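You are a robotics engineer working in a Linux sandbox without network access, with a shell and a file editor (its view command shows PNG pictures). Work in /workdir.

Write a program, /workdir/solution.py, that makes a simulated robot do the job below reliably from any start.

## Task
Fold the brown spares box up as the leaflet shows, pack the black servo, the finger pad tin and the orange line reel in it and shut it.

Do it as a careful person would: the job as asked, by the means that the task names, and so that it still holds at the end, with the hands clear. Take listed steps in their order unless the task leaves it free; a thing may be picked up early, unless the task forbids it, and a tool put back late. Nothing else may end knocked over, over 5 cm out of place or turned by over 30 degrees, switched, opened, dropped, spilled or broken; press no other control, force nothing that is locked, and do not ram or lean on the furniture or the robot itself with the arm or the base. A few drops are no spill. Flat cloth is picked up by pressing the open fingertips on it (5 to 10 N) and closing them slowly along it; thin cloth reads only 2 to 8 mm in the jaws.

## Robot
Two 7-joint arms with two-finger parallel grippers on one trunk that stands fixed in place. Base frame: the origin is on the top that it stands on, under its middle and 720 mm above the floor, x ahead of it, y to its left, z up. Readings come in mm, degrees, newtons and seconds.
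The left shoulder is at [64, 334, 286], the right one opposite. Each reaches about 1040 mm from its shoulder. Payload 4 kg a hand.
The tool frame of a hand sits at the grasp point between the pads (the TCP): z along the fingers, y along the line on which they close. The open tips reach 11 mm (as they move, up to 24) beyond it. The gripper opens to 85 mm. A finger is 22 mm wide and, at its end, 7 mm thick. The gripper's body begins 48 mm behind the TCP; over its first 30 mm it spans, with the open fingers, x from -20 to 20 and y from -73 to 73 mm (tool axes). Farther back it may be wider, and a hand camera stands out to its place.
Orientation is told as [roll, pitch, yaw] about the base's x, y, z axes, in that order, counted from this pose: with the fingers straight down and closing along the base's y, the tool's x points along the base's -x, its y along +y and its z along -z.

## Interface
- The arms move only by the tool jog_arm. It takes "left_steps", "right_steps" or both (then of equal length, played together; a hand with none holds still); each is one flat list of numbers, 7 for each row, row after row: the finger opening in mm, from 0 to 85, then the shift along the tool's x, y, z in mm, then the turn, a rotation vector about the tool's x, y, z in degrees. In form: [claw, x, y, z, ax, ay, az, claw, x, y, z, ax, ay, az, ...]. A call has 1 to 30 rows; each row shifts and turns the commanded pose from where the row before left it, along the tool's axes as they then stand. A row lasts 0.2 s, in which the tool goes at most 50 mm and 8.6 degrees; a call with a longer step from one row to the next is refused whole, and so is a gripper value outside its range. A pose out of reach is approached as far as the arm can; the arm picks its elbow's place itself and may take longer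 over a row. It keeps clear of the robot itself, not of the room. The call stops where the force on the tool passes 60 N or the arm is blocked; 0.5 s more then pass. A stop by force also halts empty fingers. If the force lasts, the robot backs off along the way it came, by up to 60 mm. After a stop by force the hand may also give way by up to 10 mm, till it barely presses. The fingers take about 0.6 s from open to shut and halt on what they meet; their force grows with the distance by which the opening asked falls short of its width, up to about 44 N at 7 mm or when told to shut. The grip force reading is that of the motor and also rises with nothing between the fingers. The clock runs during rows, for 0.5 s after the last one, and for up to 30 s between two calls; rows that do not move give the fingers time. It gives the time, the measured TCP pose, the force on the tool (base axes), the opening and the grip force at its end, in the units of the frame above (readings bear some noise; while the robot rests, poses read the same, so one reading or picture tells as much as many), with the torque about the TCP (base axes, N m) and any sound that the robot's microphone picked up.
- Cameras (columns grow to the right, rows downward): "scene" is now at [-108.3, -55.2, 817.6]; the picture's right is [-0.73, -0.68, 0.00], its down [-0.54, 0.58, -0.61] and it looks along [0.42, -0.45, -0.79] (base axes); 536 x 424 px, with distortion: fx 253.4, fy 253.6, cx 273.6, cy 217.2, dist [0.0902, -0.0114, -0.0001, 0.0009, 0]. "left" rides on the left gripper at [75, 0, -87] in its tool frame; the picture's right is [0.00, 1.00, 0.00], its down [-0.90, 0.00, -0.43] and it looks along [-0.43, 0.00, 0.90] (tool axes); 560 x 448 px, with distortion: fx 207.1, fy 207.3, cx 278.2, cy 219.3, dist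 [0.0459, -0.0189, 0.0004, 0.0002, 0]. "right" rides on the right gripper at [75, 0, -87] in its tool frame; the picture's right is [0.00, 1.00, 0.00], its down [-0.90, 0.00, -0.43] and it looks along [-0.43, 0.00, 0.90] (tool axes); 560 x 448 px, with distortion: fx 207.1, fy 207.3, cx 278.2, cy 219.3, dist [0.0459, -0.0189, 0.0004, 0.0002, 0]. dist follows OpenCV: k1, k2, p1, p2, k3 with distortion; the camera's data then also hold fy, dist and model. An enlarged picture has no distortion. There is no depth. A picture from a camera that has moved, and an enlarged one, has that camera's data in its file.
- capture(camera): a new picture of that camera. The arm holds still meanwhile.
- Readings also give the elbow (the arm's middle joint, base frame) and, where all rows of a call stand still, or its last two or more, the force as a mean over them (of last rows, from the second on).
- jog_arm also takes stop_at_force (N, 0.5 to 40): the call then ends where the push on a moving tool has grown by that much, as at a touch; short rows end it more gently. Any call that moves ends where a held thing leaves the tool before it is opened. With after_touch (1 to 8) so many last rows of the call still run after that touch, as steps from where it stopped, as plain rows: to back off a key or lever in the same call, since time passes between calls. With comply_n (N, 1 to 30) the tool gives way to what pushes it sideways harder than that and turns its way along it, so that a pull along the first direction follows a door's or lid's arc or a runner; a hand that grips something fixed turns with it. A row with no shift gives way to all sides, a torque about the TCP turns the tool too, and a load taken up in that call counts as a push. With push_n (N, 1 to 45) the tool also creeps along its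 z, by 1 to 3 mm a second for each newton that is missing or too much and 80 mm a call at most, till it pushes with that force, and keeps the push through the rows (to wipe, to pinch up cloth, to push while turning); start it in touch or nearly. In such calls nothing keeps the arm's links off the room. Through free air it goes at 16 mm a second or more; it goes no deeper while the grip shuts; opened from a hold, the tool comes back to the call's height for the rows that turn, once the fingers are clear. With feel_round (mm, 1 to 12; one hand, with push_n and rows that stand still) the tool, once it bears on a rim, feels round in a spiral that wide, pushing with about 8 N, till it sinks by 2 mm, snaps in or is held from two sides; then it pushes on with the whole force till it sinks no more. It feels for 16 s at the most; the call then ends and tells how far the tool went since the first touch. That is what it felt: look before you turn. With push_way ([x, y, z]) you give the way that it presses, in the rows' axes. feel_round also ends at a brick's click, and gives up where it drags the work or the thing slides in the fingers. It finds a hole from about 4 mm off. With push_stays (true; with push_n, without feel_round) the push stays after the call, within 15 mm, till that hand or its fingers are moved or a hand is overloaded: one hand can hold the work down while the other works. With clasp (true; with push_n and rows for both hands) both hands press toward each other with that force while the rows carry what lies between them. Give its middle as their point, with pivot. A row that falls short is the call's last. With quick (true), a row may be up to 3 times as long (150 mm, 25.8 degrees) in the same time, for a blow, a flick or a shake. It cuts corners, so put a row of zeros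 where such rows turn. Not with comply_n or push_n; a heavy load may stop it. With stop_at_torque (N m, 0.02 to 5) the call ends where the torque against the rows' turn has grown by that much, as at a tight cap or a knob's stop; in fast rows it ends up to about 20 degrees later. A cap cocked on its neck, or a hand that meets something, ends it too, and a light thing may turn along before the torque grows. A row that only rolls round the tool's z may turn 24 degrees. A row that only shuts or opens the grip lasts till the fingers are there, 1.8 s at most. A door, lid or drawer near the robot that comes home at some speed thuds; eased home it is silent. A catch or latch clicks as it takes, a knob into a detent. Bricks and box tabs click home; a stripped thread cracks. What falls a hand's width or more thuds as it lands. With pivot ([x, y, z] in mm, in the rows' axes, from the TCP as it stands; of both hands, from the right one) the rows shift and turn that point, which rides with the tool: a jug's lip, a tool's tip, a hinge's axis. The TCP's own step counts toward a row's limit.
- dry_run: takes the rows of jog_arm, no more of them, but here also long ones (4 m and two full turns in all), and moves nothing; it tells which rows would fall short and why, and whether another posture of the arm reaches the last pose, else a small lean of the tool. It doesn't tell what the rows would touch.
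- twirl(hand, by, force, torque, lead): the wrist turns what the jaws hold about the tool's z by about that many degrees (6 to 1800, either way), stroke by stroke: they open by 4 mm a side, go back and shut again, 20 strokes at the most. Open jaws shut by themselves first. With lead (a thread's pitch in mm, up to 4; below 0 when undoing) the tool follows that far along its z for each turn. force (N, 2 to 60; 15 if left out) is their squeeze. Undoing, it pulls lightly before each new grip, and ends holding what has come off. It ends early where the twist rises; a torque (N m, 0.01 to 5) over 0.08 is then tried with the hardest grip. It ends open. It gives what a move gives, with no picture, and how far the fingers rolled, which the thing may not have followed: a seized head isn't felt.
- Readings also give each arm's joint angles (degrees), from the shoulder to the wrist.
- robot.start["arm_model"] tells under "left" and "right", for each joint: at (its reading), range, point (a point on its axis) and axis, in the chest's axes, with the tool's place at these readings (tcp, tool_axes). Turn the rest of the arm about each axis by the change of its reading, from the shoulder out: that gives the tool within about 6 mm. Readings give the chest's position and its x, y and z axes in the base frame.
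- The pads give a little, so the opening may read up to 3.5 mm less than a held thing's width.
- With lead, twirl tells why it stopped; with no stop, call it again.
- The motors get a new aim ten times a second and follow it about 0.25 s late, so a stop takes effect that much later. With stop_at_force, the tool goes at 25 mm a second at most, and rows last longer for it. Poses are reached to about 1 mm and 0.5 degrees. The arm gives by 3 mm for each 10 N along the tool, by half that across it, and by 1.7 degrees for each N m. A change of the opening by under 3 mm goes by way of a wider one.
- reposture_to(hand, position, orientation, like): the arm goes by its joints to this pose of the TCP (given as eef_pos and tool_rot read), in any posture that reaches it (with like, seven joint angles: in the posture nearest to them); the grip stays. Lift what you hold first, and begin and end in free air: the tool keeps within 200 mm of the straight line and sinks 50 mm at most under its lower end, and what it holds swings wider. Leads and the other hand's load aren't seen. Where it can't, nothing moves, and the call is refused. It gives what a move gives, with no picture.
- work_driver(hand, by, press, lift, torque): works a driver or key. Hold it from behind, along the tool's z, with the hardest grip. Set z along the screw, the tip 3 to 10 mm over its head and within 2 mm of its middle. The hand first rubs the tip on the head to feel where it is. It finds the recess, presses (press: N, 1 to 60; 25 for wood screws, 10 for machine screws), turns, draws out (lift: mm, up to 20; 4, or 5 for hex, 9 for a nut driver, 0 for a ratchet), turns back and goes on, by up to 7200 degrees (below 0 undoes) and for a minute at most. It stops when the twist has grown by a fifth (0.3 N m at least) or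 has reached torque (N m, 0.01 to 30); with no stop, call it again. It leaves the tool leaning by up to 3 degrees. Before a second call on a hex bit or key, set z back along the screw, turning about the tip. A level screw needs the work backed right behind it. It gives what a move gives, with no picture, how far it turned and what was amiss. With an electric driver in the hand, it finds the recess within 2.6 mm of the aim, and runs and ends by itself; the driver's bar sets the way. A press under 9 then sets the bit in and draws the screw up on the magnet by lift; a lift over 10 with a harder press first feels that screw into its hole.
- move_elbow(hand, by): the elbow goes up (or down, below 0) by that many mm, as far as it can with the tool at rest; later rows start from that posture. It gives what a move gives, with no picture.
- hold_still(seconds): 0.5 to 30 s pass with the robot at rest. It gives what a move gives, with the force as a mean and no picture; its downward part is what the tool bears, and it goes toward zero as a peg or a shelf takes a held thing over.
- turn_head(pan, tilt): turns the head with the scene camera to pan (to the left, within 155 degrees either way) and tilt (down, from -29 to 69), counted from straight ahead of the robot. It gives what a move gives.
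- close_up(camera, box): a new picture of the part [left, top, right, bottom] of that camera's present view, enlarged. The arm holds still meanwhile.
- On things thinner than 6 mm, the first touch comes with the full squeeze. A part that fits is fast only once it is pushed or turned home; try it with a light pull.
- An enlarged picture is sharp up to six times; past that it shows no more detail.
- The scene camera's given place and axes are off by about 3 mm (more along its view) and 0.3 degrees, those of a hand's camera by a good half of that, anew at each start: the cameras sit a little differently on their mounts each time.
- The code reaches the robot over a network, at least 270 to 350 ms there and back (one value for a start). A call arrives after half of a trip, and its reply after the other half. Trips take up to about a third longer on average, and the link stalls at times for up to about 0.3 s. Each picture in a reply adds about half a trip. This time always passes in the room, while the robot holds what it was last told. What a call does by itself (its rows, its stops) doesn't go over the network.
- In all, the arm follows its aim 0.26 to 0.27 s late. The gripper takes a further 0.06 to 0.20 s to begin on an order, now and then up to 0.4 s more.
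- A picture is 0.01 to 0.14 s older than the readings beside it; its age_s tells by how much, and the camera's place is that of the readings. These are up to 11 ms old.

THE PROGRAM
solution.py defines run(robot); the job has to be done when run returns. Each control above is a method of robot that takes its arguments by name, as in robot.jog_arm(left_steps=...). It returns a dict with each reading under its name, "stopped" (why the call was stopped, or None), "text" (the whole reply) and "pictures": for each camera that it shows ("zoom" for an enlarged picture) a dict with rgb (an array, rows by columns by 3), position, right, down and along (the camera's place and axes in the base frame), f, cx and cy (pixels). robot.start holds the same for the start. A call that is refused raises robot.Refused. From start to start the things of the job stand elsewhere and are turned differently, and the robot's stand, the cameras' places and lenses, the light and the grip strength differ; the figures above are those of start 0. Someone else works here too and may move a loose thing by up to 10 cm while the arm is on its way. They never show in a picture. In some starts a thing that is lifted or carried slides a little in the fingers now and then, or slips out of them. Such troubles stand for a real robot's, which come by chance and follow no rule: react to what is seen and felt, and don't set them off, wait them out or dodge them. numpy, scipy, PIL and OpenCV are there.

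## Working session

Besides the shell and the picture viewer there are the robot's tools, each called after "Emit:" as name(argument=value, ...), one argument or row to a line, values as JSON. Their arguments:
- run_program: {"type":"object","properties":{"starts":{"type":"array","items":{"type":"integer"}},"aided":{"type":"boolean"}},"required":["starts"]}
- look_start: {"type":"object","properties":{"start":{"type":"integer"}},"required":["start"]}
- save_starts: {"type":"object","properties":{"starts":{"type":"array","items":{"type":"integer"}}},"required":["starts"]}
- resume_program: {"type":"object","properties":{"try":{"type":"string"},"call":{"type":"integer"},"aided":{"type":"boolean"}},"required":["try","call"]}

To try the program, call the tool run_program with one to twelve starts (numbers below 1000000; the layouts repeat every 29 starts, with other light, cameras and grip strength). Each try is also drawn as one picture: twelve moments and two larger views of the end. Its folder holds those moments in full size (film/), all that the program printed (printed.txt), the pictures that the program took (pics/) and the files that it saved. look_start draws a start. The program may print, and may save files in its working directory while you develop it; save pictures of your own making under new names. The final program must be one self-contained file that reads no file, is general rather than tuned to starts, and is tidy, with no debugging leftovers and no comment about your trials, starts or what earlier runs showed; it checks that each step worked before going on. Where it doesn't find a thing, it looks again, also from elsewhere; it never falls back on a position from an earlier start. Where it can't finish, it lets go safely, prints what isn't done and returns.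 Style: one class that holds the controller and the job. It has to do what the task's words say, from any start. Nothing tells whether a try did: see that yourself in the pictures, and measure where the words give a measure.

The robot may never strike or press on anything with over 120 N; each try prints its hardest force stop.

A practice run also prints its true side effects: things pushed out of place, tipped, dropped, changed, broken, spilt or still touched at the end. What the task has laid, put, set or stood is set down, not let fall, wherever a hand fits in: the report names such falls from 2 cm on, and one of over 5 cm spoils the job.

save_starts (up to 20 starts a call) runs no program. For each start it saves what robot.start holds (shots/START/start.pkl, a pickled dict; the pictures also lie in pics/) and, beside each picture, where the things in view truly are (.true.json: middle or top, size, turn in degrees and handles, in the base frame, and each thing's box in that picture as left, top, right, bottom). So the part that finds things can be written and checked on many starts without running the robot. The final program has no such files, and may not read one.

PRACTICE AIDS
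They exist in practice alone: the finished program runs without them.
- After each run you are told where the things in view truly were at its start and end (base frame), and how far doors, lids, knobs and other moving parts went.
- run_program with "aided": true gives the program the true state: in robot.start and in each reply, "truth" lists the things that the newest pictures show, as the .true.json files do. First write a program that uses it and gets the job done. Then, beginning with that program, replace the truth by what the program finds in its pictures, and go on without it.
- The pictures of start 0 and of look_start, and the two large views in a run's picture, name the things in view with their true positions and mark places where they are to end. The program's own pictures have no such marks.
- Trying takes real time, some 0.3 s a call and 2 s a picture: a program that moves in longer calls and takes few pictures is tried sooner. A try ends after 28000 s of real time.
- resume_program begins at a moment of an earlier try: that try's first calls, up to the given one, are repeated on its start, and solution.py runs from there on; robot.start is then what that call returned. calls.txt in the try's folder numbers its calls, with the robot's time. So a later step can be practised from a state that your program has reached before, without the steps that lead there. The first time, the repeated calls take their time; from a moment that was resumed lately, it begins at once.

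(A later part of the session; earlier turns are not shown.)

```bash
cd /workdir; ls; ls dev src runs; cat src/*.py
```

```text
dev
pics
runs
shots
solution.py
src
start0
dev:
base.py
e1.py
e2.py
e3.py
e4.py
e5.py
e6.py
e7.py
kin.py
maps.py
off.py
ortho.py
sheet.py

runs:
003_start5
004_start8
005_start16
006_start16
007_start16
008_start16
009_start17
010_start17
011_start16
012_start16
013_start16
014_start16
015_start16
016_start16
017_start16
018_start16
019_start0

src:
a_head.py
b_init.py
c_plan.py
d_see.py
"""Folds the spares box, packs the servo, the tin and the reel in it and shuts it.

Lengths are in mm, angles in degrees, forces in N. The box frame has its origin in the
middle of the box floor, x to the right, y toward the lid and z up.
"""
import itertools

import cv2
import numpy as np
from scipy.spatial.transform import Rotation

X, Y, Z = np.eye(3)
DOWN = np.diag([-1.0, 1.0, -1.0])
HANDS = ("left", "right")
OTHER = {"left": "right", "right": "left"}

# Arm and hand. Balls are x, y, z, radius in the tool frame; the first four are the fingers.
UPPER_ARM, FOREARM, WRIST_TO_TCP = 421.0, 314.0, 309.5
TIP = np.array([11.0, 6.3, 24.2])
HAND_BALLS = np.array([
    (0, 3, 12, 13), (0, -3, 12, 13), (0, 3, -8, 15), (0, -3, -8, 15),
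    (0, 20, -28, 20), (0, -20, -28, 20), (0, 42, -58, 24), (0, -42, -58, 24),
    (0, 0, -62, 26), (0, 0, -105, 43), (77, 0, -95, 24), (-40, 0, -95, 25), (0, 0, -155, 45),
    (50, 0, -152, 31), (0, 0, -205, 46), (0, 0, -258, 47), (0, 0, -310, 50)], float)
BALL_SPREAD = np.array([.5, -.5, .5, -.5, .45, -.45, .12, -.12] + [0] * 9)
LEAFLET = (210.0, 96.5, 265.0)

# The blank: panel -> (parent, a point of its crease, direction away from the parent, outline).
CARD = 3.0
PANELS = {
    "floor": (None, (0, 0), (0, 1), [(-91.5, -96.5), (91.5, -96.5), (91.5, 96.5), (-91.5, 96.5)]),
    "front wall": ("floor", (0, -96.5), (0, -1), [(-93, -96.5), (-93, -145.7), (93, -145.7), (93, -96.5)]),
    "wall top": ("front wall", (0, -145.7), (0, -1), [(-91, -145.7), (-88.5, -152.3), (88.5, -152.3), (91, -145.7)]),
    "inner wall": ("wall top", (0, -152.3), (0, -1), [(-88.5, -152.3), (-86, -199.2), (86, -199.2), (88.5, -152.3)]),
    "back wall": ("floor", (0, 96.5), (0, 1), [(-91.5, 96.5), (91.5, 96.5), (91.5, 145.9), (-91.5, 145.9)]),
    "lid": ("back wall", (0, 145.9), (0, 1), [(-88, 145.9), (88, 145.9), (88, 329), (-88, 329)]),
    "lid flap": ("lid", (0, 329), (0, 1), [(-83, 329), (83, 329), (72, 371), (-72, 371)]),
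}
for _name, _s in (("right", 1), ("left", -1)):
    for _panel, _parent, _point, _out, _outline in (
            ("side", "floor", (91.5, 0), (1, 0), [(91.5, -93.3), (140.7, -93.3), (140.7, 93.3), (91.5, 93.3)]),
            ("front ear", _name + " side", (116.5, -93.3), (0, -1),
             [(94.5, -93.3), (94.5, -153), (128, -153), (138.5, -133), (138.5, -93.3)]),
            ("back ear", _name + " side", (116.5, 93.3), (0, 1),
             [(94.5, 93.3), (138.5, 93.3), (138.5, 130), (128, 149.5), (94.5, 149.5)]),
            ("lid wing", "lid", (87.5, 250), (1, 0),
             [(87.5, 152), (103, 156), (117, 167), (126, 182), (129, 197), (129, 307), (87.5, 323)])):
        PANELS[f"{_name} {_panel}"] = (_parent, (_s * _point[0], _point[1]), (_s * _out[0], _out[1]),
                                       [(_s * x, y) for x, y in _outline][::_s])


def vec(*parts):
    return np.array(parts, float)


def unit(v):
    return v / np.maximum(np.linalg.norm(v, axis=-1, keepdims=True), 1e-9)


def turn(axis, angle):
    """Rotation matrices about an axis; axis and angle may be stacks."""
    return Rotation.from_rotvec(unit(np.asarray(axis, float)) * np.radians(angle)[..., None]).as_matrix()


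def dot(a, b):
    return (a * b).sum(-1)


def apply(R, v):
    return (R @ v[..., None])[..., 0]


def wrap(angle):
    return (angle + 180) % 360 - 180


class Stuck(Exception):
    """A step could not be done."""


class BoxJob:
    """Controls both arms and does the job."""

    def __init__(self, robot):
        self.robot = robot
        self.reply = start = robot.start
        chest = np.array(start["chest position"])
        self.shoulder = {hand: chest + vec(*start["arm_model"][hand]["point"][0][:2], 0) for hand in HANDS}
        head = np.array(start["pictures"]["scene"]["position"])
        self.posts = [(s * (1, 1, 0), s, 52) for s in self.shoulder.values()]
        self.posts += [(vec(0, 0, 0), vec(0, 0, 90), 50), (vec(-10, 0, 110), vec(35, 0, 110), 40),
                       (vec(0, 0, 110), head, 25)]
        self.radii = np.r_[HAND_BALLS[:, 3], [47] * 3, [52] * 4]
        self.table = self.leaflet = self.place = None
        self.angles = {}

    # ------------------------------------------------------------------ room and clearance

    def arm_shape(self, hand, p, R, width=0.0):
        """Balls that fill the arm at these tool poses, and how far it is inside its joint ranges."""
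        shoulder, tool = self.shoulder[hand], R[..., 2]
        wrist = p - WRIST_TO_TCP * tool
        span = wrist - shoulder
        length = np.linalg.norm(span, axis=-1)
        ahead = unit(span * (1, 1, 0))
        bend = np.clip((UPPER_ARM ** 2 + length ** 2 - FOREARM ** 2) / (2 * UPPER_ARM * length), -1, 1)
        tilt = np.pi / 2 - np.arcsin(span[..., 2] / length) - np.arccos(bend)
        elbow = shoulder + UPPER_ARM * (np.sin(tilt)[..., None] * ahead + np.cos(tilt)[..., None] * Z)
        fore = unit(wrist - elbow)
        hinge = unit(np.cross(fore, tool))
        swing = np.degrees(np.arccos(np.clip(dot(hinge, np.cross(Z, ahead)), -1, 1)))
        pitch = np.degrees(np.arccos(np.clip(dot(fore, tool), -1, 1)))
        roll = np.degrees(np.arccos(np.clip(-dot(hinge, R[..., 1]), -1, 1)))
        ease = np.minimum.reduce([length - 258, 712 - length, 2 * (112 - pitch), 2 * (pitch - 6), 95 - swing,
                                  162 - roll, 3 * (np.degrees(tilt) + 2)])
        local = HAND_BALLS[:, :3] + np.outer(BALL_SPREAD * width, Y)
        share = vec(.25, .5, .75, 1)[:, None]
        balls = np.concatenate([p[..., None, :] + local @ np.swapaxes(R, -1, -2),
                                wrist[..., None, :] + share * (elbow - wrist)[..., None, :],
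                                elbow[..., None, :] + share[:3] * (shoulder - elbow)[..., None, :]], -2)
        return balls, ease

    def leaflet_gap(self, points):
        """Distance of points from the A-shaped leaflet."""
        half, foot, top = LEAFLET
        local = (points - self.leaflet[0]) @ self.leaflet[1]
        y, z = np.abs(local[..., 1]), local[..., 2]
        slope = np.hypot(foot, top)
        across = (y * top + (z - top) * foot) / slope
        beyond = np.maximum(((z - top) * top - y * foot) / slope, 0)
        side = np.where(beyond > 0, np.hypot(across, beyond), across)
        end = np.abs(local[..., 0]) - half
        return np.where((side > 0) & (end > 0), np.hypot(side, end), np.maximum(side, end))

    def trunk_gap(self, points):
        """Distance of points from the camera mast and the feet of both arms."""
        gaps = []
        for a, b, radius in self.posts:
            t = np.clip(dot(points - a, b - a) / dot(b - a, b - a), 0, 1)
            gaps.append(np.linalg.norm(points - a - t[..., None] * (b - a), axis=-1) - radius)
        return np.minimum.reduce(gaps)

    def table_gaps(self, points):
        """Distances of points inside the table's edges; the last edge is the open one at the robot."""
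        return self.table[:, 2] - points[..., :2] @ self.table[:, :2].T

    def room_gap(self, hand, balls):
        """Least distance of an arm from the leaflet, the walls, the table top and the trunk."""
        n = len(HAND_BALLS)
        gap = self.leaflet_gap(balls) - self.radii - 8
        gap[..., :n + 4] = np.minimum(gap[..., :n + 4], self.trunk_gap(balls[..., :n + 4, :]) - self.radii[:n + 4])
        gap[..., 4:] = np.minimum(gap[..., 4:], balls[..., 4:, 2] - self.radii[4:])
        keep = self.radii + np.clip(balls[..., 2] - 400, 0, 80)
        keep = np.minimum(keep[..., None], self.table_gaps(self.shoulder[hand])[:3] - 40)
        return np.minimum(gap, (self.table_gaps(balls)[..., :3] - keep).min(-1)).min(-1)

    def ball_gap(self, a, b):
        """Least distance between two sets of arm balls."""
        n = a.shape[-2]
        square = dot(a, a)[..., :, None] + dot(b, b)[..., None, :] - 2 * a @ np.swapaxes(b, -1, -2)
        return (np.sqrt(np.maximum(square, 0)) - self.radii[:n, None] - self.radii[:n]).min((-1, -2))

    @staticmethod
    def panel_frames(angles):
        """For each panel, the turn and shift that take it from the flat blank to its folded place."""
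        frames = {"floor": (np.eye(3), np.zeros(3))}
        for name, (parent, point, out, _) in PANELS.items():
            if parent:
                R0, t0 = frames[parent]
                R, pivot = turn(np.cross((*out, 0), Z), angles.get(name, 0.0)), vec(*point, CARD / 2)
                frames[name] = R0 @ R, t0 + R0 @ (pivot - R @ pivot)
        return frames

    def card_gap(self, balls, angles, skip=()):
        """Least distance of arm balls, given in the box frame, from the panels that stand up."""
        gap = np.full(balls.shape[:-2], 999.0)
        for name, (R, t) in self.panel_frames(angles).items():
            if name not in skip and np.abs(R - np.eye(3)).max() > .05:
                outline = np.array(PANELS[name][3])
                low, high = vec(*outline.min(0), 0), vec(*outline.max(0), CARD)
                local = (balls - t) @ R
                away = np.linalg.norm(local - np.clip(local, low, high), axis=-1)
                gap = np.minimum(gap, (away - self.radii[:balls.shape[-2]]).min(-1))
        return gap

    @staticmethod
    def hand_balls(p, R, width=0.0):
        local = HAND_BALLS[:, :3] + np.outer(BALL_SPREAD * width, Y)
        return p[..., None, :] + local @ np.swapaxes(R, -1, -2)

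    # ------------------------------------------------------------------ ways to hold and to push

    @staticmethod
    def tool_turn(heading, lean):
        """Tool axes with the camera toward heading and the wrist leant along the vector lean, by its length."""
        lean = np.asarray(lean, float)
        tilt = np.radians(np.stack([-lean[..., 1], lean[..., 0], 0 * lean[..., 0]], -1))
        return Rotation.from_rotvec(tilt).as_matrix() @ turn(Z, np.asarray(heading) + 180.0) @ DOWN

    @staticmethod
    def tip_offset(R, out=None):
        """From the spot that the shut fingertips touch to the TCP: on a floor, or on an edge that faces out."""
        corners = R @ (TIP * [(1, 1, 1), (1, -1, 1), (-1, 1, 1), (-1, -1, 1)]).T
        offset = -R[..., 2] * TIP[2]
        offset[..., 2] = -corners[..., 2, :].min(-1)
        if out is not None:
            offset = offset - out * (dot(offset, out) + (out @ corners).min(-1))[..., None]
        return offset

    def holds(self, spots, angles, count=260, most=30):
        """A fixed random choice of ways to press on these spots of the card."""
        rng = np.random.default_rng(1)
        n = count * 4
        spot = np.array(spots, float)[rng.integers(len(spots), size=n)]
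        way, size = rng.uniform(0, 2 * np.pi, n), most * np.sqrt(rng.uniform(0, 1, n))
        R = self.tool_turn(rng.integers(8, size=n) * 45.0, size[:, None] * np.stack([np.cos(way), np.sin(way)], 1))
        p = spot + self.tip_offset(R)
        free = np.flatnonzero(self.card_gap(self.hand_balls(p, R), angles) > 5)[:count]
        return dict(spot=spot[free], p=p[free], R=R[free], cost=(size[free] / 12) ** 2)

    def pair_up(self, push, hold, angles, skip, line=None):
        """A step: its pushes, its holds, and how well each push goes with each hold."""
        pushing = self.hand_balls(push["p"], push["R"][:, None], push.get("width", 0))
        holding = self.hand_balls(hold["p"], hold["R"])
        gap = np.array([self.ball_gap(balls[:, None], holding).min(0) for balls in pushing])
        gap = np.minimum(gap, 10 + 3 * self.card_gap(pushing, angles, skip).min(1)[:, None])
        cost = push["cost"][:, None] + hold["cost"]
        if line is not None:
            off = np.abs(dot(push["spot"][:, None] - hold["spot"], line))
            gap, cost = np.where(off <= 25, gap, -99), cost + (off / 15) ** 2
        return dict(push=push, hold=hold, gap=gap, cost=cost)

    def flap_step(self, name, angles):
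        """Ways to lift a long flap by its edge and to fold it right over."""
        parent, point, out, outline = PANELS[name]
        point, out = vec(*point, 0), vec(*out, 0)
        along = np.cross(Z, out)
        depth = (np.array(outline) @ out[:2]).max() - point @ out
        stations = np.linspace(-1, 1, 5) * (36 if "wing" in name else 60 if "side" in name else 45)
        station, flip, lean = np.array(list(itertools.product(stations, (0, 180), (-24, -12, 0, 12, 24)))).T
        R = self.tool_turn(np.degrees(np.arctan2(out[1], out[0])) + flip, lean[:, None] * along[:2] + out[:2])
        spot = point + station[:, None] * along
        keys = np.array([(depth + 12) * out + Z, (depth + 12) * out + 60 * Z, -36 * out + 6 * Z, -30 * out + 75 * Z])
        push = dict(spot=spot, R=R, p=(spot + self.tip_offset(R, out))[:, None] + keys,
                    cost=(lean / 12) ** 2 + (station / 60) ** 2)
        spots = [point + s * along - d * out + CARD * Z for s in stations for d in (105, 125, 140, 155)]
        return dict(self.pair_up(push, self.holds(spots, angles), angles, [name], along), depth=depth)

    def ear_step(self, name, angles):
        """Ways to sweep an ear round its crease into the box."""
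        heading, lx, ly = np.array(list(itertools.product(np.arange(0, 360, 45), (-13, 0, 13), (-13, 0, 13)))).T
        R = self.tool_turn(heading, np.stack([lx, ly], 1))
        path = self.ear_path(name)
        keys = np.array([path[0] + 45 * Z, path[0], path[len(path) // 2], path[-1], path[-1] + 45 * Z])
        push = dict(R=R, p=np.broadcast_to(keys, (len(R), 5, 3)).copy(), cost=(lx / 9) ** 2 + (ly / 9) ** 2)
        spots = [(x, y, CARD) for x in (-45, 0, 45) for y in (-70, -35, 0, 35, 70)]
        return self.pair_up(push, self.holds(spots, angles), angles, [name, PANELS[name][0]])

    @staticmethod
    def ear_path(name):
        """TCP path, in the box frame, that sweeps an ear."""
        _, point, out, _ = PANELS[name]
        side, end = np.sign(point[0]), out[1]
        angle = np.radians(np.linspace(-45, 128, 14))
        return np.stack([side * (90 - 41 * np.sin(angle)), end * (93.3 + 41 * np.cos(angle)), 42 + 0 * angle], 1)

    def front_step(self, angles):
        """Ways to lift the front strip, roll it over the ears and pinch it home."""
        station, flip, lean = np.array(list(itertools.product((-15, 0, 15), (0, 180), (-14, -7, 0, 7, 14)))).T
        R = self.tool_turn(flip, lean[:, None] * X[:2] - 1.5 * Y[:2])
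        spot = station[:, None] * X
        keys = vec((0, -211, 1), (0, -211, 60), (0, -100, 80), (0, -70, 20))
        push = dict(spot=spot, R=R, p=(spot + self.tip_offset(R, -Y))[:, None] + keys, cost=(lean / 7) ** 2, width=20)
        spots = [(x, y, CARD) for x in (-30, -15, 0, 15, 30) for y in (35, 55, 70)]
        return self.pair_up(push, self.holds(spots, angles), angles, ["front wall", "wall top", "inner wall"], X)

    def rate_step(self, step, place, enough=-99.0):
        """The best way to do a step with the box at this place: score, pushing hand, push and hold."""
        origin, axes = place
        push, hold = step["push"], step["hold"]
        best = (-99.0, None, None, None)
        for hand in HANDS:
            pushing, ease = self.arm_shape(hand, origin + push["p"] @ axes.T, axes @ push["R"][:, None])
            can_push = ease.min(1)
            i = np.flatnonzero(can_push > enough)
            can_push = np.minimum(can_push[i], self.room_gap(hand, pushing[i]).min(1)) if len(i) else i
            if not len(i) or can_push.max() <= enough:
                continue
            holding, ease = self.arm_shape(OTHER[hand], origin + hold["p"] @ axes.T, axes @ hold["R"])
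            j = np.flatnonzero(ease > enough)
            if not len(j):
                continue
            can_hold = np.minimum(ease[j], self.room_gap(OTHER[hand], holding[j]))
            gap = np.minimum(np.minimum(can_push[:, None], can_hold), step["gap"][np.ix_(i, j)])
            cost = step["cost"][np.ix_(i, j)]
            score = np.minimum(gap, 35) - cost
            a, b = np.unravel_index(np.argsort(-score, axis=None)[:24], score.shape)
            apart = self.ball_gap(pushing[i[a]], holding[j[b]][:, None]).min(1) - 10
            score = np.minimum(np.minimum(gap[a, b], apart), 35) - cost[a, b]
            k = np.argmax(score)
            if score[k] > best[0]:
                best = (score[k], hand, i[a[k]], j[b[k]])
        return best

    # ------------------------------------------------------------------ seeing

    @staticmethod
    def project(picture, points):
        """Pixel columns and rows of base frame points, and whether they are in the picture."""
        local = (points - picture["position"]) @ np.array([picture["right"], picture["down"], picture["along"]]).T
        depth = np.maximum(local[..., 2], 1.0)
        x, y = local[..., 0] / depth, local[..., 1] / depth
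        r2 = x * x + y * y
        k1, k2, p1, p2, k3 = picture.get("dist") or (0,) * 5
        gain = 1 + r2 * (k1 + r2 * (k2 + r2 * k3))
        u = (x * gain + 2 * p1 * x * y + p2 * (r2 + 2 * x * x)) * picture["f"] + picture["cx"]
        v = (y * gain + p1 * (r2 + 2 * y * y) + 2 * p2 * x * y) * picture.get("fy", picture["f"]) + picture["cy"]
        rows, columns = picture["rgb"].shape[:2]
        return u, v, (local[..., 2] > 1) & (r2 < 3) & (u > 1) & (v > 1) & (u < columns - 2) & (v < rows - 2)

    @staticmethod
    def colours(picture):
        """Masks of the kinds of colour, judged against the green of the table."""
        if "masks" not in picture:
            rgb = cv2.GaussianBlur(picture["rgb"].astype(np.float32), (0, 0), .7) + 4
            a, b = np.log(rgb[..., 1] / rgb[..., 0]), np.log(rgb[..., 1] / rgb[..., 2])
            green = (a > .18) & (a < .55) & (b > .1) & (rgb[..., 1] > 45)
            a0, b0, g0 = [np.median(c[green]) for c in (a, b, rgb[..., 1])] if green.sum() > 2000 else (.33, .25, 100)
            a, b, light = a - a0, b - b0, rgb.max(-1) / g0
            table = (np.abs(a) < .15) & (np.abs(b) < .15) & (light > .3)
            picture["masks"] = dict(
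                table=table, a=a, b=b, light=light,
                card=(a < -.42) & (a > -.7) & (b > .03) & (b < .36) & (light > .3),
                white=(np.abs(a + .34) < .1) & (b < -.07) & (b > -.35) & (light > .9),
                orange=(a < -.8) & (b > .3), purple=(a < -.5) & (b < -.5))
        return picture["masks"]

    def sample(self, picture, image, points):
        """Values of an image of this picture at base frame points; zero outside it."""
        u, v, inside = self.project(picture, points)
        rows, columns = image.shape
        return image[np.clip(v + .5, 0, rows - 1).astype(int), np.clip(u + .5, 0, columns - 1).astype(int)] * inside

    def find_table(self, pictures):
        """The table top as four edges (outward normal, offset), the one at the robot last."""
        axis = np.arange(-1200, 1400, 8.0)
        grid = np.stack(np.broadcast_arrays(axis[:, None], axis, 0.0), -1)
        top = np.zeros(grid.shape[:2], bool)
        for picture in pictures:
            top |= self.sample(picture, self.colours(picture)["table"], grid)
        top = cv2.morphologyEx(top.astype(np.uint8), cv2.MORPH_OPEN, np.ones((5, 5), np.uint8))
        count, labels, stats, _ = cv2.connectedComponentsWithStats(top)
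        points = grid[np.isin(labels, [i for i in range(1, count) if stats[i, 4] > 400])][:, :2]
        if len(points) < 2000:
            raise Stuck("the table top was not seen")
        angles = np.radians(np.arange(0, 90, .5))[:, None] + np.arange(4) * np.pi / 2
        normals = np.stack([np.cos(angles), np.sin(angles)], -1)
        offsets = np.percentile(normals @ points[::3].T, 99.7, axis=-1) + 4
        best = np.argmin((offsets[:, 0] + offsets[:, 2]) * (offsets[:, 1] + offsets[:, 3]))
        edges = np.c_[normals[best], offsets[best]]
        self.table = edges[np.argsort(-edges[:, 2])]
```

```bash
cd /workdir; cat dev/base.py dev/kin.py dev/e5.py dev/off.py dev/sheet.py; cat /tmp/t.py
```

```text
import numpy as np, cv2, json, time, pickle
from scipy.spatial.transform import Rotation as Rot
np.set_printoptions(precision=1, suppress=True, linewidth=200)
import builtins
_log=open('log.txt','w')
def print(*a): builtins.print(*a,file=_log,flush=True)
DOWN = np.diag([-1.0, 1.0, -1.0])
def rot(axis, deg):
    a=np.asarray(axis,float); return Rot.from_rotvec(a/np.linalg.norm(a)*np.radians(deg)).as_matrix()
def V(*a): return np.array(a,float)
X,Y,Z=np.eye(3)
class C:
    def __init__(s, robot):
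        s.robot=robot; s.r=robot.start; s.cmd={}; s.w={}
        for h in ('left','right'):
            s.cmd[h]=s.pose(h); s.w[h]=min(85,max(0,s.r[h+'_gripper_width']))
        s.T={}; s.upd(s.r); s.arms()
    def upd(s,r):
        if 'left_eef_pos' in r: s.r=r
        s.last=r
        for t in r.get('truth',[]) or []: s.T[t['name'].replace('brown spares box','').strip() or 'box']=t
        return r
    def pose(s,h):
        return np.array(s.r[h+'_eef_pos'],float), Rot.from_euler('xyz',s.r[h+'_tool_rot'],degrees=True).as_matrix()@DOWN
    def rows(s,h,way,step=45,ang=8):
        p,R=s.cmd[h]; out=[]
        for wp in way:
            q,Q,w=wp[:3]
            rv=Rot.from_matrix(R.T@Q).as_rotvec()
            n=max(1,int(np.ceil(np.linalg.norm(q-p)/step-1e-6)),int(np.ceil(np.degrees(np.linalg.norm(rv))/ang-1e-6)))
            d=(q-p)/n; dR=Rot.from_rotvec(rv/n).as_matrix()
            for i in range(n):
                out.append((w,R.T@d,np.degrees(rv/n),p+d,R@dR)); p=p+d; R=R@dR
        return out
    def go(s,step=45,ang=8,left=None,right=None,**kw):
        rows={h:s.rows(h,w,step,ang) for h,w in (('left',left),('right',right)) if w}
        n=max(len(v) for v in rows.values())
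        for h,v in rows.items():
            while len(v)<n: v.append((v[-1][0],np.zeros(3),np.zeros(3),v[-1][3],v[-1][4]))
        for i in range(0,n,30):
            a={h+'_steps':[float(x) for r in v[i:i+30] for x in (r[0],*r[1],*r[2])] for h,v in rows.items()}
            s.upd(s.robot.jog_arm(**a,**kw))
            for h,v in rows.items():
                l=v[i:i+30][-1]; s.cmd[h]=(l[3],l[4]); s.w[h]=l[0]
            if s.r['stopped']:
                print('STOPPED',s.r['stopped'][:70])
                for h in rows: s.cmd[h]=s.pose(h)
                break
            bad=[h for h in rows if np.linalg.norm(s.pose(h)[0]-s.cmd[h][0])>35 or 'short' in s.r['text'].lower()]
            if bad:
                print('SHORT',bad,[s.pose(h)[0]-s.cmd[h][0] for h in bad],s.r['text'][-300:])
                for h in bad: s.cmd[h]=s.pose(h)
                break
        return s.r
    def show(s,h,tag=''):
        p,R=s.pose(h); o,B=s.frame()
        print(tag,h,'t',s.r['time'],'loc',B.T@(p-o),'err',B.T@(p-s.cmd[h][0]),'F',B.T@np.array(s.r[h+'_wrist_force']),'T',np.round(100*B.T@np.array(s.r[h+'_wrist_torque'])),'w',s.r[h+'_gripper_width'],s.r[h+'_grip_force'],{k:round(v) for k,v in s.ang().items() if abs(v)>.6},s.T['box']['centre'],s.T['box']['yaw'],s.T['box']['tilt'])
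    def frame(s):
        b=s.T['box']; return V(b['centre'][0],b['centre'][1],0),rot(Z,b['yaw'])
    def ang(s):
        return {k:v['now'] for k,v in s.T.items() if 'now' in v}
    def snap(s,cam='scene',pt=None,half=60):
        if pt is None: return s.upd(s.robot.capture(camera=cam))
        d=s.robot.start['pictures']['scene']
        q=np.array([d['right'],d['down'],d['along']])@(pt-d['position'])
        u,v=d['cx']+d['f']*q[0]/q[2],d['cy']+d['f']*q[1]/q[2]
        return s.upd(s.robot.close_up(camera='scene',box=[int(u-half),int(v-half*.8),int(u+half),int(v+half*.8)]))
    def touch(s,h,d,f=4,step=4):
        p,R=s.cmd[h]
        s.go(**{h:[(p+d,R,s.w[h])]},step=step,stop_at_force=f)
        return s.r['stopped']
    def arms(s):
        s.arm={h:Arm(s.robot.start['arm_model'][h] if 'arm_model' in s.robot.start else ARM[h],V(0,0,285.8)) for h in ('left','right')}
    def post(s,h,path,w=None):
        a=s.arm[h]; q,P=a.sols(*path[0][:2],n=300); q0=q.copy(); m=np.minimum(a.margin(q),25); ez=P[:,3,2]
        for wp in path[1:]:
            q,ok,P=a.ik(q,*wp[:2]); m=np.minimum(m,np.where(ok,a.margin(q),-99)); ez=np.minimum(ez,P[:,3,2])
        cur=np.radians(s.r[h+'_joint angles'])
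        sc=m+ez/20-np.abs(q0-cur).max(1)*3
        i=np.argmax(sc); print('post',h,np.degrees(q0[i]),'margin',m[i],'elbow',ez[i])
        s.upd(s.robot.reposture_to(hand=h,position=list(path[0][0]),orientation=list(Rot.from_matrix(path[0][1]@DOWN).as_euler('xyz',degrees=True)),like=list(np.degrees(q0[i]))))
        s.cmd[h]=path[0][:2]; s.show(h,'posted')
ARM={'left': {'at': [48.31, 24.25, -0.51, 79.38, 0.21, 76.37, 131.17], 'range': [[-175.0, 175.0], [-126.0, 126.0], [-175.0, 175.0], [2.0, 145.0], [-175.0, 175.0], [-117.0, 117.0], [-175.0, 175.0]], 'point': [[60.0, 330.0, -128.3], [64.0, 333.6, 0.0], [126.2, 273.3, 191.9], [178.9, 204.6, 383.7], [307.5, 47.9, 334.6], [375.1, -29.7, 309.7], [375.0, -29.8, 142.2]], 'axis': [[0.0, 0.0, -1.0], [0.7467, 0.6651, 0.0], [0.2732, -0.3067, 0.9118], [0.7521, 0.6591, -0.0036], [0.6399, -0.7315, -0.2356], [0.7527, 0.6584, -0.0001], [0.0, -0.0001, -1.0]], 'slides': [False, False, False, False, False, False, False], 'tcp': [375.0, -29.9, 0.2], 'tool_axes': [[-1.0, -0.0001, 0.0], [-0.0001, 1.0, -0.0001], [0.0, -0.0001, -1.0]]}, 'right': {'at': [-54.48, 26.48, 26.07, 86.01, -12.01, 70.3, -97.77], 'range': [[-175.0, 175.0], [-126.0, 126.0], [-175.0, 175.0], [2.0, 145.0], [-175.0, 175.0], [-117.0, 117.0], [-175.0, 175.0]], 'point': [[60.0, -330.0, -128.3], [55.6, -333.1, 0.0], [104.9, -413.2, 188.4], [165.5, -488.2, 375.4], [198.2, -681.4, 303.9], [211.8, -780.1, 268.2], [212.0, -780.1, 100.7]], 'axis': [[0.0, 0.0, 1.0], [0.8139, 0.581, 0.0], [-0.259, 0.3628, -0.8951], [0.9596, 0.2017, -0.1959], [-0.1272, 0.9328, 0.3371], [0.9908, 0.1351, 0.0], [0.0, 0.0, 1.0]], 'slides': [False, False, False, False, False, False, False], 'tcp': [212.0, -780.1, -41.3], 'tool_axes': [[-1.0, 0.0001, 0.0], [0.0001, 1.0, 0.0], [0.0, 0.0, -1.0]]}}
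class Arm:
    def __init__(s, m, chest):
        s.at=np.radians(m['at']); s.lo,s.hi=np.radians(m['range']).T
        s.pt=np.array(m['point'])+chest; s.ax=np.array(m['axis']); s.ax/=np.linalg.norm(s.ax,axis=1)[:,None]
        s.tcp=np.array(m['tcp'])+chest; s.R=Rot.from_matrix(np.array(m['tool_axes']).T).as_matrix()
        s.K=np.array([np.cross(np.eye(3),a) for a in s.ax]); s.K2=s.K@s.K
    def fk(s,q):
        d=q-s.at; n=len(q); R=np.broadcast_to(np.eye(3),(n,3,3)); t=np.zeros((n,3)); P=np.empty((n,7,3)); A=np.empty((n,7,3))
        for i in range(7):
            P[:,i]=R@s.pt[i]+t; A[:,i]=R@s.ax[i]
            R=R@(np.eye(3)+np.sin(d[:,i])[:,None,None]*s.K[i]+(1-np.cos(d[:,i]))[:,None,None]*s.K2[i])
            t=P[:,i]-R@s.pt[i]
        return R@s.tcp+t,R@s.R,P,A
    def ik(s,q,p,R,it=25):
        q=q.copy()
        for k in range(it):
            x,Q,P,A=s.fk(q)
            e=np.concatenate([(p-x)/300,Rot.from_matrix(R@Q.transpose(0,2,1)).as_rotvec()],1)
            if np.abs(e).max()<1e-4: break
            J=np.concatenate([np.cross(A,x[:,None]-P)/300,A],2)
            dq=(J@np.linalg.solve(J.transpose(0,2,1)@J+1e-3*np.eye(6),e[...,None]))[...,0]
            q+=dq/np.maximum(1,np.abs(dq).max(1,keepdims=True)/0.5)
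        return q,np.abs(e).max(1)<2e-3,P
    def margin(s,q): return np.degrees(np.minimum(q-s.lo,s.hi-q)).min(-1)
    def sols(s,p,R,n=150):
        q=np.random.default_rng(0).uniform(s.lo,s.hi,(n,7))
        q,ok,P=s.ik(q,p,R,40); q=(q+np.pi)%(2*np.pi)-np.pi
        ok&=s.margin(q)>0
        return q[ok],P[ok]
def reach(w): return 11+np.sqrt(57.5**2-(37-(85-w)/2)**2)-44
def tip(p,R,w,side=0):
    """TCP waypoint that puts the inner tip edge of finger `side` (+1,-1 along tool y) at p"""
    return (p-R@V(0,side*w/2,reach(w)),R,w)
def run(robot):
    c=C(robot); t0=time.time()
    o,B=c.frame(); W=lambda x,y,z:o+B@V(x,y,z)
    h,g='left','right'
    def still(tag,n=3):
        c.go(**{h:[(*c.cmd[h],c.w[h])]*n}); c.show(h,tag)
    RG=B@rot(Y,-15)@rot(Z,90)@DOWN
    RP=B@rot(Y,1)@DOWN
    c.go(left=[(*c.cmd['left'],0)],right=[(*c.cmd['right'],0)])
    def T(p,R,off=(0,0)): return (p-R@V(off[0],off[1],24.2),R,0)
    c.post(h,[T(W(150,0,200),RP),T(W(150,0,0),RP),T(W(60,0,0),RP)])
    c.post(g,[T(W(-55,0,150),RG),T(W(-55,0,0),RG)])
    c.go(**{g:[T(W(-55,0,15),RG)]}); c.go(**{g:[T(W(-55,0,-10),RG)]},step=4); c.show(g,'hold')
    def P(x,z): return T(W(x,0,z),RP,(11,0))
    for push in (14,24):
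        def arc(a): t=np.radians(a); return P(91.5+(49.2-push)*np.cos(t)-push*0,.7+49.2*np.sin(t)-push*.2*np.sin(t))
        c.go(**{h:[P(147,15)]}); c.go(**{h:[P(147,.7)]},step=4); still('down')
        c.go(**{h:[arc(0)]},step=3); still('push'); c.show(g,'   ')
        a0=0
        for lim in (4,8,12,16,20,26,32,40):
            c.go(**{h:[arc(a) for a in np.arange(a0+2,lim+.1,2)]}); still(lim); a0=lim
            if c.ang()['right side']<lim-10: break
        c.show(g,'   ')
        c.snap(pt=W(100,0,0),half=50)
        p,R=c.cmd[h]
        c.go(**{h:[(p+B@V(45,0,3),R,0)]},step=5); still('free')
        if c.ang()['right side']>6: break
    print(time.time()-t0)
import sys,pickle,json,time,types
sys.path.insert(0,'/workdir/dev')
import glob
src=''.join(open(f).read() for f in sorted(glob.glob('/workdir/src/*.py')))
exec(src)
from maps import truth
np.set_printoptions(precision=1,suppress=True,linewidth=200)
def job(s):
    j=BoxJob(types.SimpleNamespace(start=pickle.load(open(f'/workdir/shots/{s}/start.pkl','rb'))))
    j.T=T=truth(s); j.find_table(list(j.robot.start['pictures'].values()))
    t=T['leaflet']; j.leaflet=(vec(*t['centre'][:2],0),turn(Z,t['yaw']))
    t=T['brown spares box']; j.place=(vec(*t['centre'][:2],0),turn(Z,t['yaw']))
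    return j
import cv2,glob,numpy as np,sys
run=sorted(glob.glob('runs/*'))[-1] if len(sys.argv)<2 or sys.argv[1]=='-' else glob.glob(f'runs/{sys.argv[1]}*')[0]
f=[x for x in sorted(glob.glob(run+'/pics/*.png')) if '/000_' not in x]
if len(sys.argv)>2: f=eval('f['+sys.argv[2]+']')
n=int(sys.argv[3]) if len(sys.argv)>3 else (3 if len(f)<=9 else 4)
w,h=(536,424) if n<=3 else (1800//n,int(1800//n*.79))
ims=[]
for x in f:
    im=cv2.resize(cv2.imread(x),(w,h),interpolation=cv2.INTER_AREA); cv2.putText(im,x.split('/')[-1][:-4],(4,16),0,.5,(0,255,255)); ims.append(im)
while len(ims)%n: ims.append(np.zeros_like(ims[0]))
cv2.imwrite('/tmp/a.png',np.vstack([np.hstack(ims[i:i+n]) for i in range(0,len(ims),n)])); print(run,len(f))
from off import *
for s in range(29):
    j=job(s); print(s,[(round(np.degrees(np.arctan2(e[1],e[0]))),round(e[2])) for e in j.table], np.round(j.table_gaps(j.leaflet[0])))
```

```bash
cd /workdir; PYTHONPATH=dev:$PYTHONPATH python /tmp/t.py; cat dev/maps.py dev/ortho.py; cat dev/e6.py
```

```text
import cv2,json,numpy as np,sys
sys.path.insert(0,'dev'); from ortho import *
half=[(0,-199.2),(86,-199.2),(88.5,-152),(93,-146),(93,-96),(94.5,-93),(94.5,-153),(128,-153),(138.5,-133),(138.5,-93),(140.7,-93),(140.7,93),(138.5,93),(138.5,130),(128,149.5),(94.5,149.5),(88,152),(115,168),(129,197),(129,307),(88,323),(83,330),(72,371),(0,371)]
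OUT=np.array(half+[(-x,y) for x,y in half[::-1]])
def truth(s):
    T={}
    for c in ('scene','left','right'):
        for t in json.load(open(f'shots/{s}/pics/000_{c}.true.json'))['things']: T[t['name']]=t
    return T
def R2(a): a=np.radians(a); return np.array([[np.cos(a),-np.sin(a)],[np.sin(a),np.cos(a)]])
if __name__=='__main__':
    ims=[];S=.26
    for s in eval(sys.argv[1]):
        xs=np.arange(900,-400,-1/S);ys=np.arange(750,-1000,-1/S)
        P=np.stack(np.broadcast_arrays(xs[:,None],ys[None,:],0.),-1)
        out=np.zeros(P.shape[:2]+(3,),np.uint8)
        for c in ('left','right','scene'):
            d=load(f'shots/{s}/pics/000_{c}.png');u,v=proj(d,P)
            ok=(u>1)&(v>1)&(u<d['bgr'].shape[1]-2)&(v<d['bgr'].shape[0]-2)&((P-d['position'])@np.array(d['along'])>.45*np.linalg.norm(P-d['position'],axis=-1))
            if c!='scene': ok&=v<240
            im=cv2.remap(d['bgr'],u.astype('f4'),v.astype('f4'),cv2.INTER_LINEAR)
            g=(out[...,1]>out[...,2]*1.15)
            ok&=~g if c=='scene' else ok
            out[ok]=im[ok]
        px=lambda p:np.int32(np.stack([(750-p[...,1])*S,(900-p[...,0])*S],-1))
        T=truth(s)
        b=T['brown spares box'];cv2.polylines(out,[px(OUT@R2(b['yaw']).T+b['centre'][:2])],1,(0,200,255))
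        if 'leaflet' in T:
            b=T['leaflet'];cv2.polylines(out,[px(np.array([(1,1),(1,-1),(-1,-1),(-1,1)])*(210,96)@R2(b['yaw']).T+b['centre'][:2])],1,(255,0,255))
        for n,t in T.items():
            if 'box' not in n and n!='leaflet': cv2.circle(out,tuple(px(np.array(t['centre']))),7,(0,0,255) if t['centre'][2]<50 else (255,255,0))
        for y in (334,-334):
            for r in (46,245,700): cv2.circle(out,tuple(px(np.array([64,y]))),int(r*S),(255,255,255))
        cv2.circle(out,tuple(px(np.array([0,0]))),int(46*S),(255,255,255))
        cv2.putText(out,str(s),(4,20),0,.7,(0,255,255),2);ims.append(out)
    while len(ims)%4: ims.append(ims[0]*0)
    cv2.imwrite('/tmp/a.png',np.vstack([np.hstack(ims[i:i+4]) for i in range(0,len(ims),4)]))
import cv2,json,glob,numpy as np,sys
def load(f):
    d=json.load(open(f[:-4]+'.json')); d['bgr']=cv2.imread(f); return d
def proj(d,P):
    Q=(P-np.array(d['position']))@np.array([d['right'],d['down'],d['along']]).T
    x=Q[...,0]/Q[...,2];y=Q[...,1]/Q[...,2]
    if 'dist' in d:
        k1,k2,p1,p2,k3=d['dist'];r2=x*x+y*y;s=1+k1*r2+k2*r2*r2+k3*r2**3
        x,y=x*s+2*p1*x*y+p2*(r2+2*x*x),y*s+p1*(r2+2*y*y)+2*p2*x*y
    return x*d['f']+d['cx'],y*d.get('fy',d['f'])+d['cy']
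if __name__=='__main__':
    S=3
    a=np.radians(4.2);B=np.array([[np.cos(a),-np.sin(a),0],[np.sin(a),np.cos(a),0],[0,0,1]]);o=np.array([261,147,0])
    # image: columns = box y, rows = box x
    ys=np.arange(-220,390,1/S);xs=np.arange(-160,160,1/S)
    P=np.stack(np.broadcast_arrays(xs[:,None],ys[None,:],3.2),-1)@B.T+o
    out=np.zeros(P.shape[:2]+(3,),np.uint8);best=np.full(P.shape[:2],1e9)
    for f in sorted(glob.glob('runs/004_start8/pics/*.png')):
        if '000_' in f: continue
        d=load(f);u,v=proj(d,P)
        ok=(u>1)&(v>1)&(u<d['bgr'].shape[1]-2)&(v<d['bgr'].shape[0]-2)
        if 'dist' in d: ok&=v<255
        im=cv2.remap(d['bgr'],u.astype('f4'),v.astype('f4'),cv2.INTER_LINEAR)
        sc=np.linalg.norm(P[...,:2]-d['position'][:2],axis=-1)+(500 if 'dist' in d else 0)
        ok&=(sc<best)&(im.max(-1)>30)
        out[ok]=im[ok];best[ok]=sc[ok]
    out=cv2.convertScaleAbs(out,alpha=1.4)
    for y in range(-200,390,20):
        c=int((y+220)*S);cv2.line(out,(c,0),(c,15),(255,255,255));cv2.putText(out,str(y),(c-12,28),0,.4,(255,255,255))
    for x in range(-140,160,20):
        c=int((x+160)*S);cv2.line(out,(0,c),(15,c),(255,255,255));cv2.putText(out,str(x),(18,c+4),0,.4,(255,255,255))
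    cv2.imwrite('/tmp/a.png',out)
def run(robot):
    c=C(robot); t0=time.time()
    c.go(left=[(*c.cmd['left'],0)],right=[(*c.cmd['right'],0)])
    c.post('left',[(V(330,420,380),DOWN)])
    for p,yaw,lean in ((V(250,-60,150),90,35),(V(300,-150,120),110,45),(V(260,-200,200),150,30)):
        R=rot(Z,yaw-90)@rot(Y,lean)@rot(Z,90)@DOWN
        c.post('right',[(p,R)])
        robot.capture(camera='right')
    robot.capture(camera='left')
    c.post('right',[(V(330,-300,200),DOWN)])
    t=c.T['leaflet']; o=V(*t['centre'][:2],0); B=rot(Z,t['yaw'])
    R=rot(Z,90)@DOWN
    c.post('right',[(o+B@V(280,-60,200),R),(o+B@V(200,-60,40),R)])
    c.go(right=[(o+B@V(260,-80,60),R,0)]); c.snap()
    c.touch('right',B@V(-70,0,0),f=6,step=4); c.show('right'); print(B.T@(c.pose('right')[0]-o)); c.snap(); print(c.T['leaflet'])
    robot.capture(camera='right')Traceback (most recent call last):
  File "/tmp/t.py", line 3, in <module>
    j=job(s); print(s,[(round(np.degrees(np.arctan2(e[1],e[0]))),round(e[2])) for e in j.table], np.round(j.table_gaps(j.leaflet[0])))
  File "/workdir/dev/off.py", line 10, in job
    j.T=T=truth(s); j.find_table(list(j.robot.start['pictures'].values()))
                    ~~~~~~~~~~~~^^^^^^^^^^^^^^^^^^^^^^^^^^^^^^^^^^^^^^^^^^
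  File "<string>", line 350, in find_table
  File "<string>", line 340, in sample
  File "<string>", line 314, in project
ValueError: The truth value of an array with more than one element is ambiguous. Use a.any() or a.all()
```

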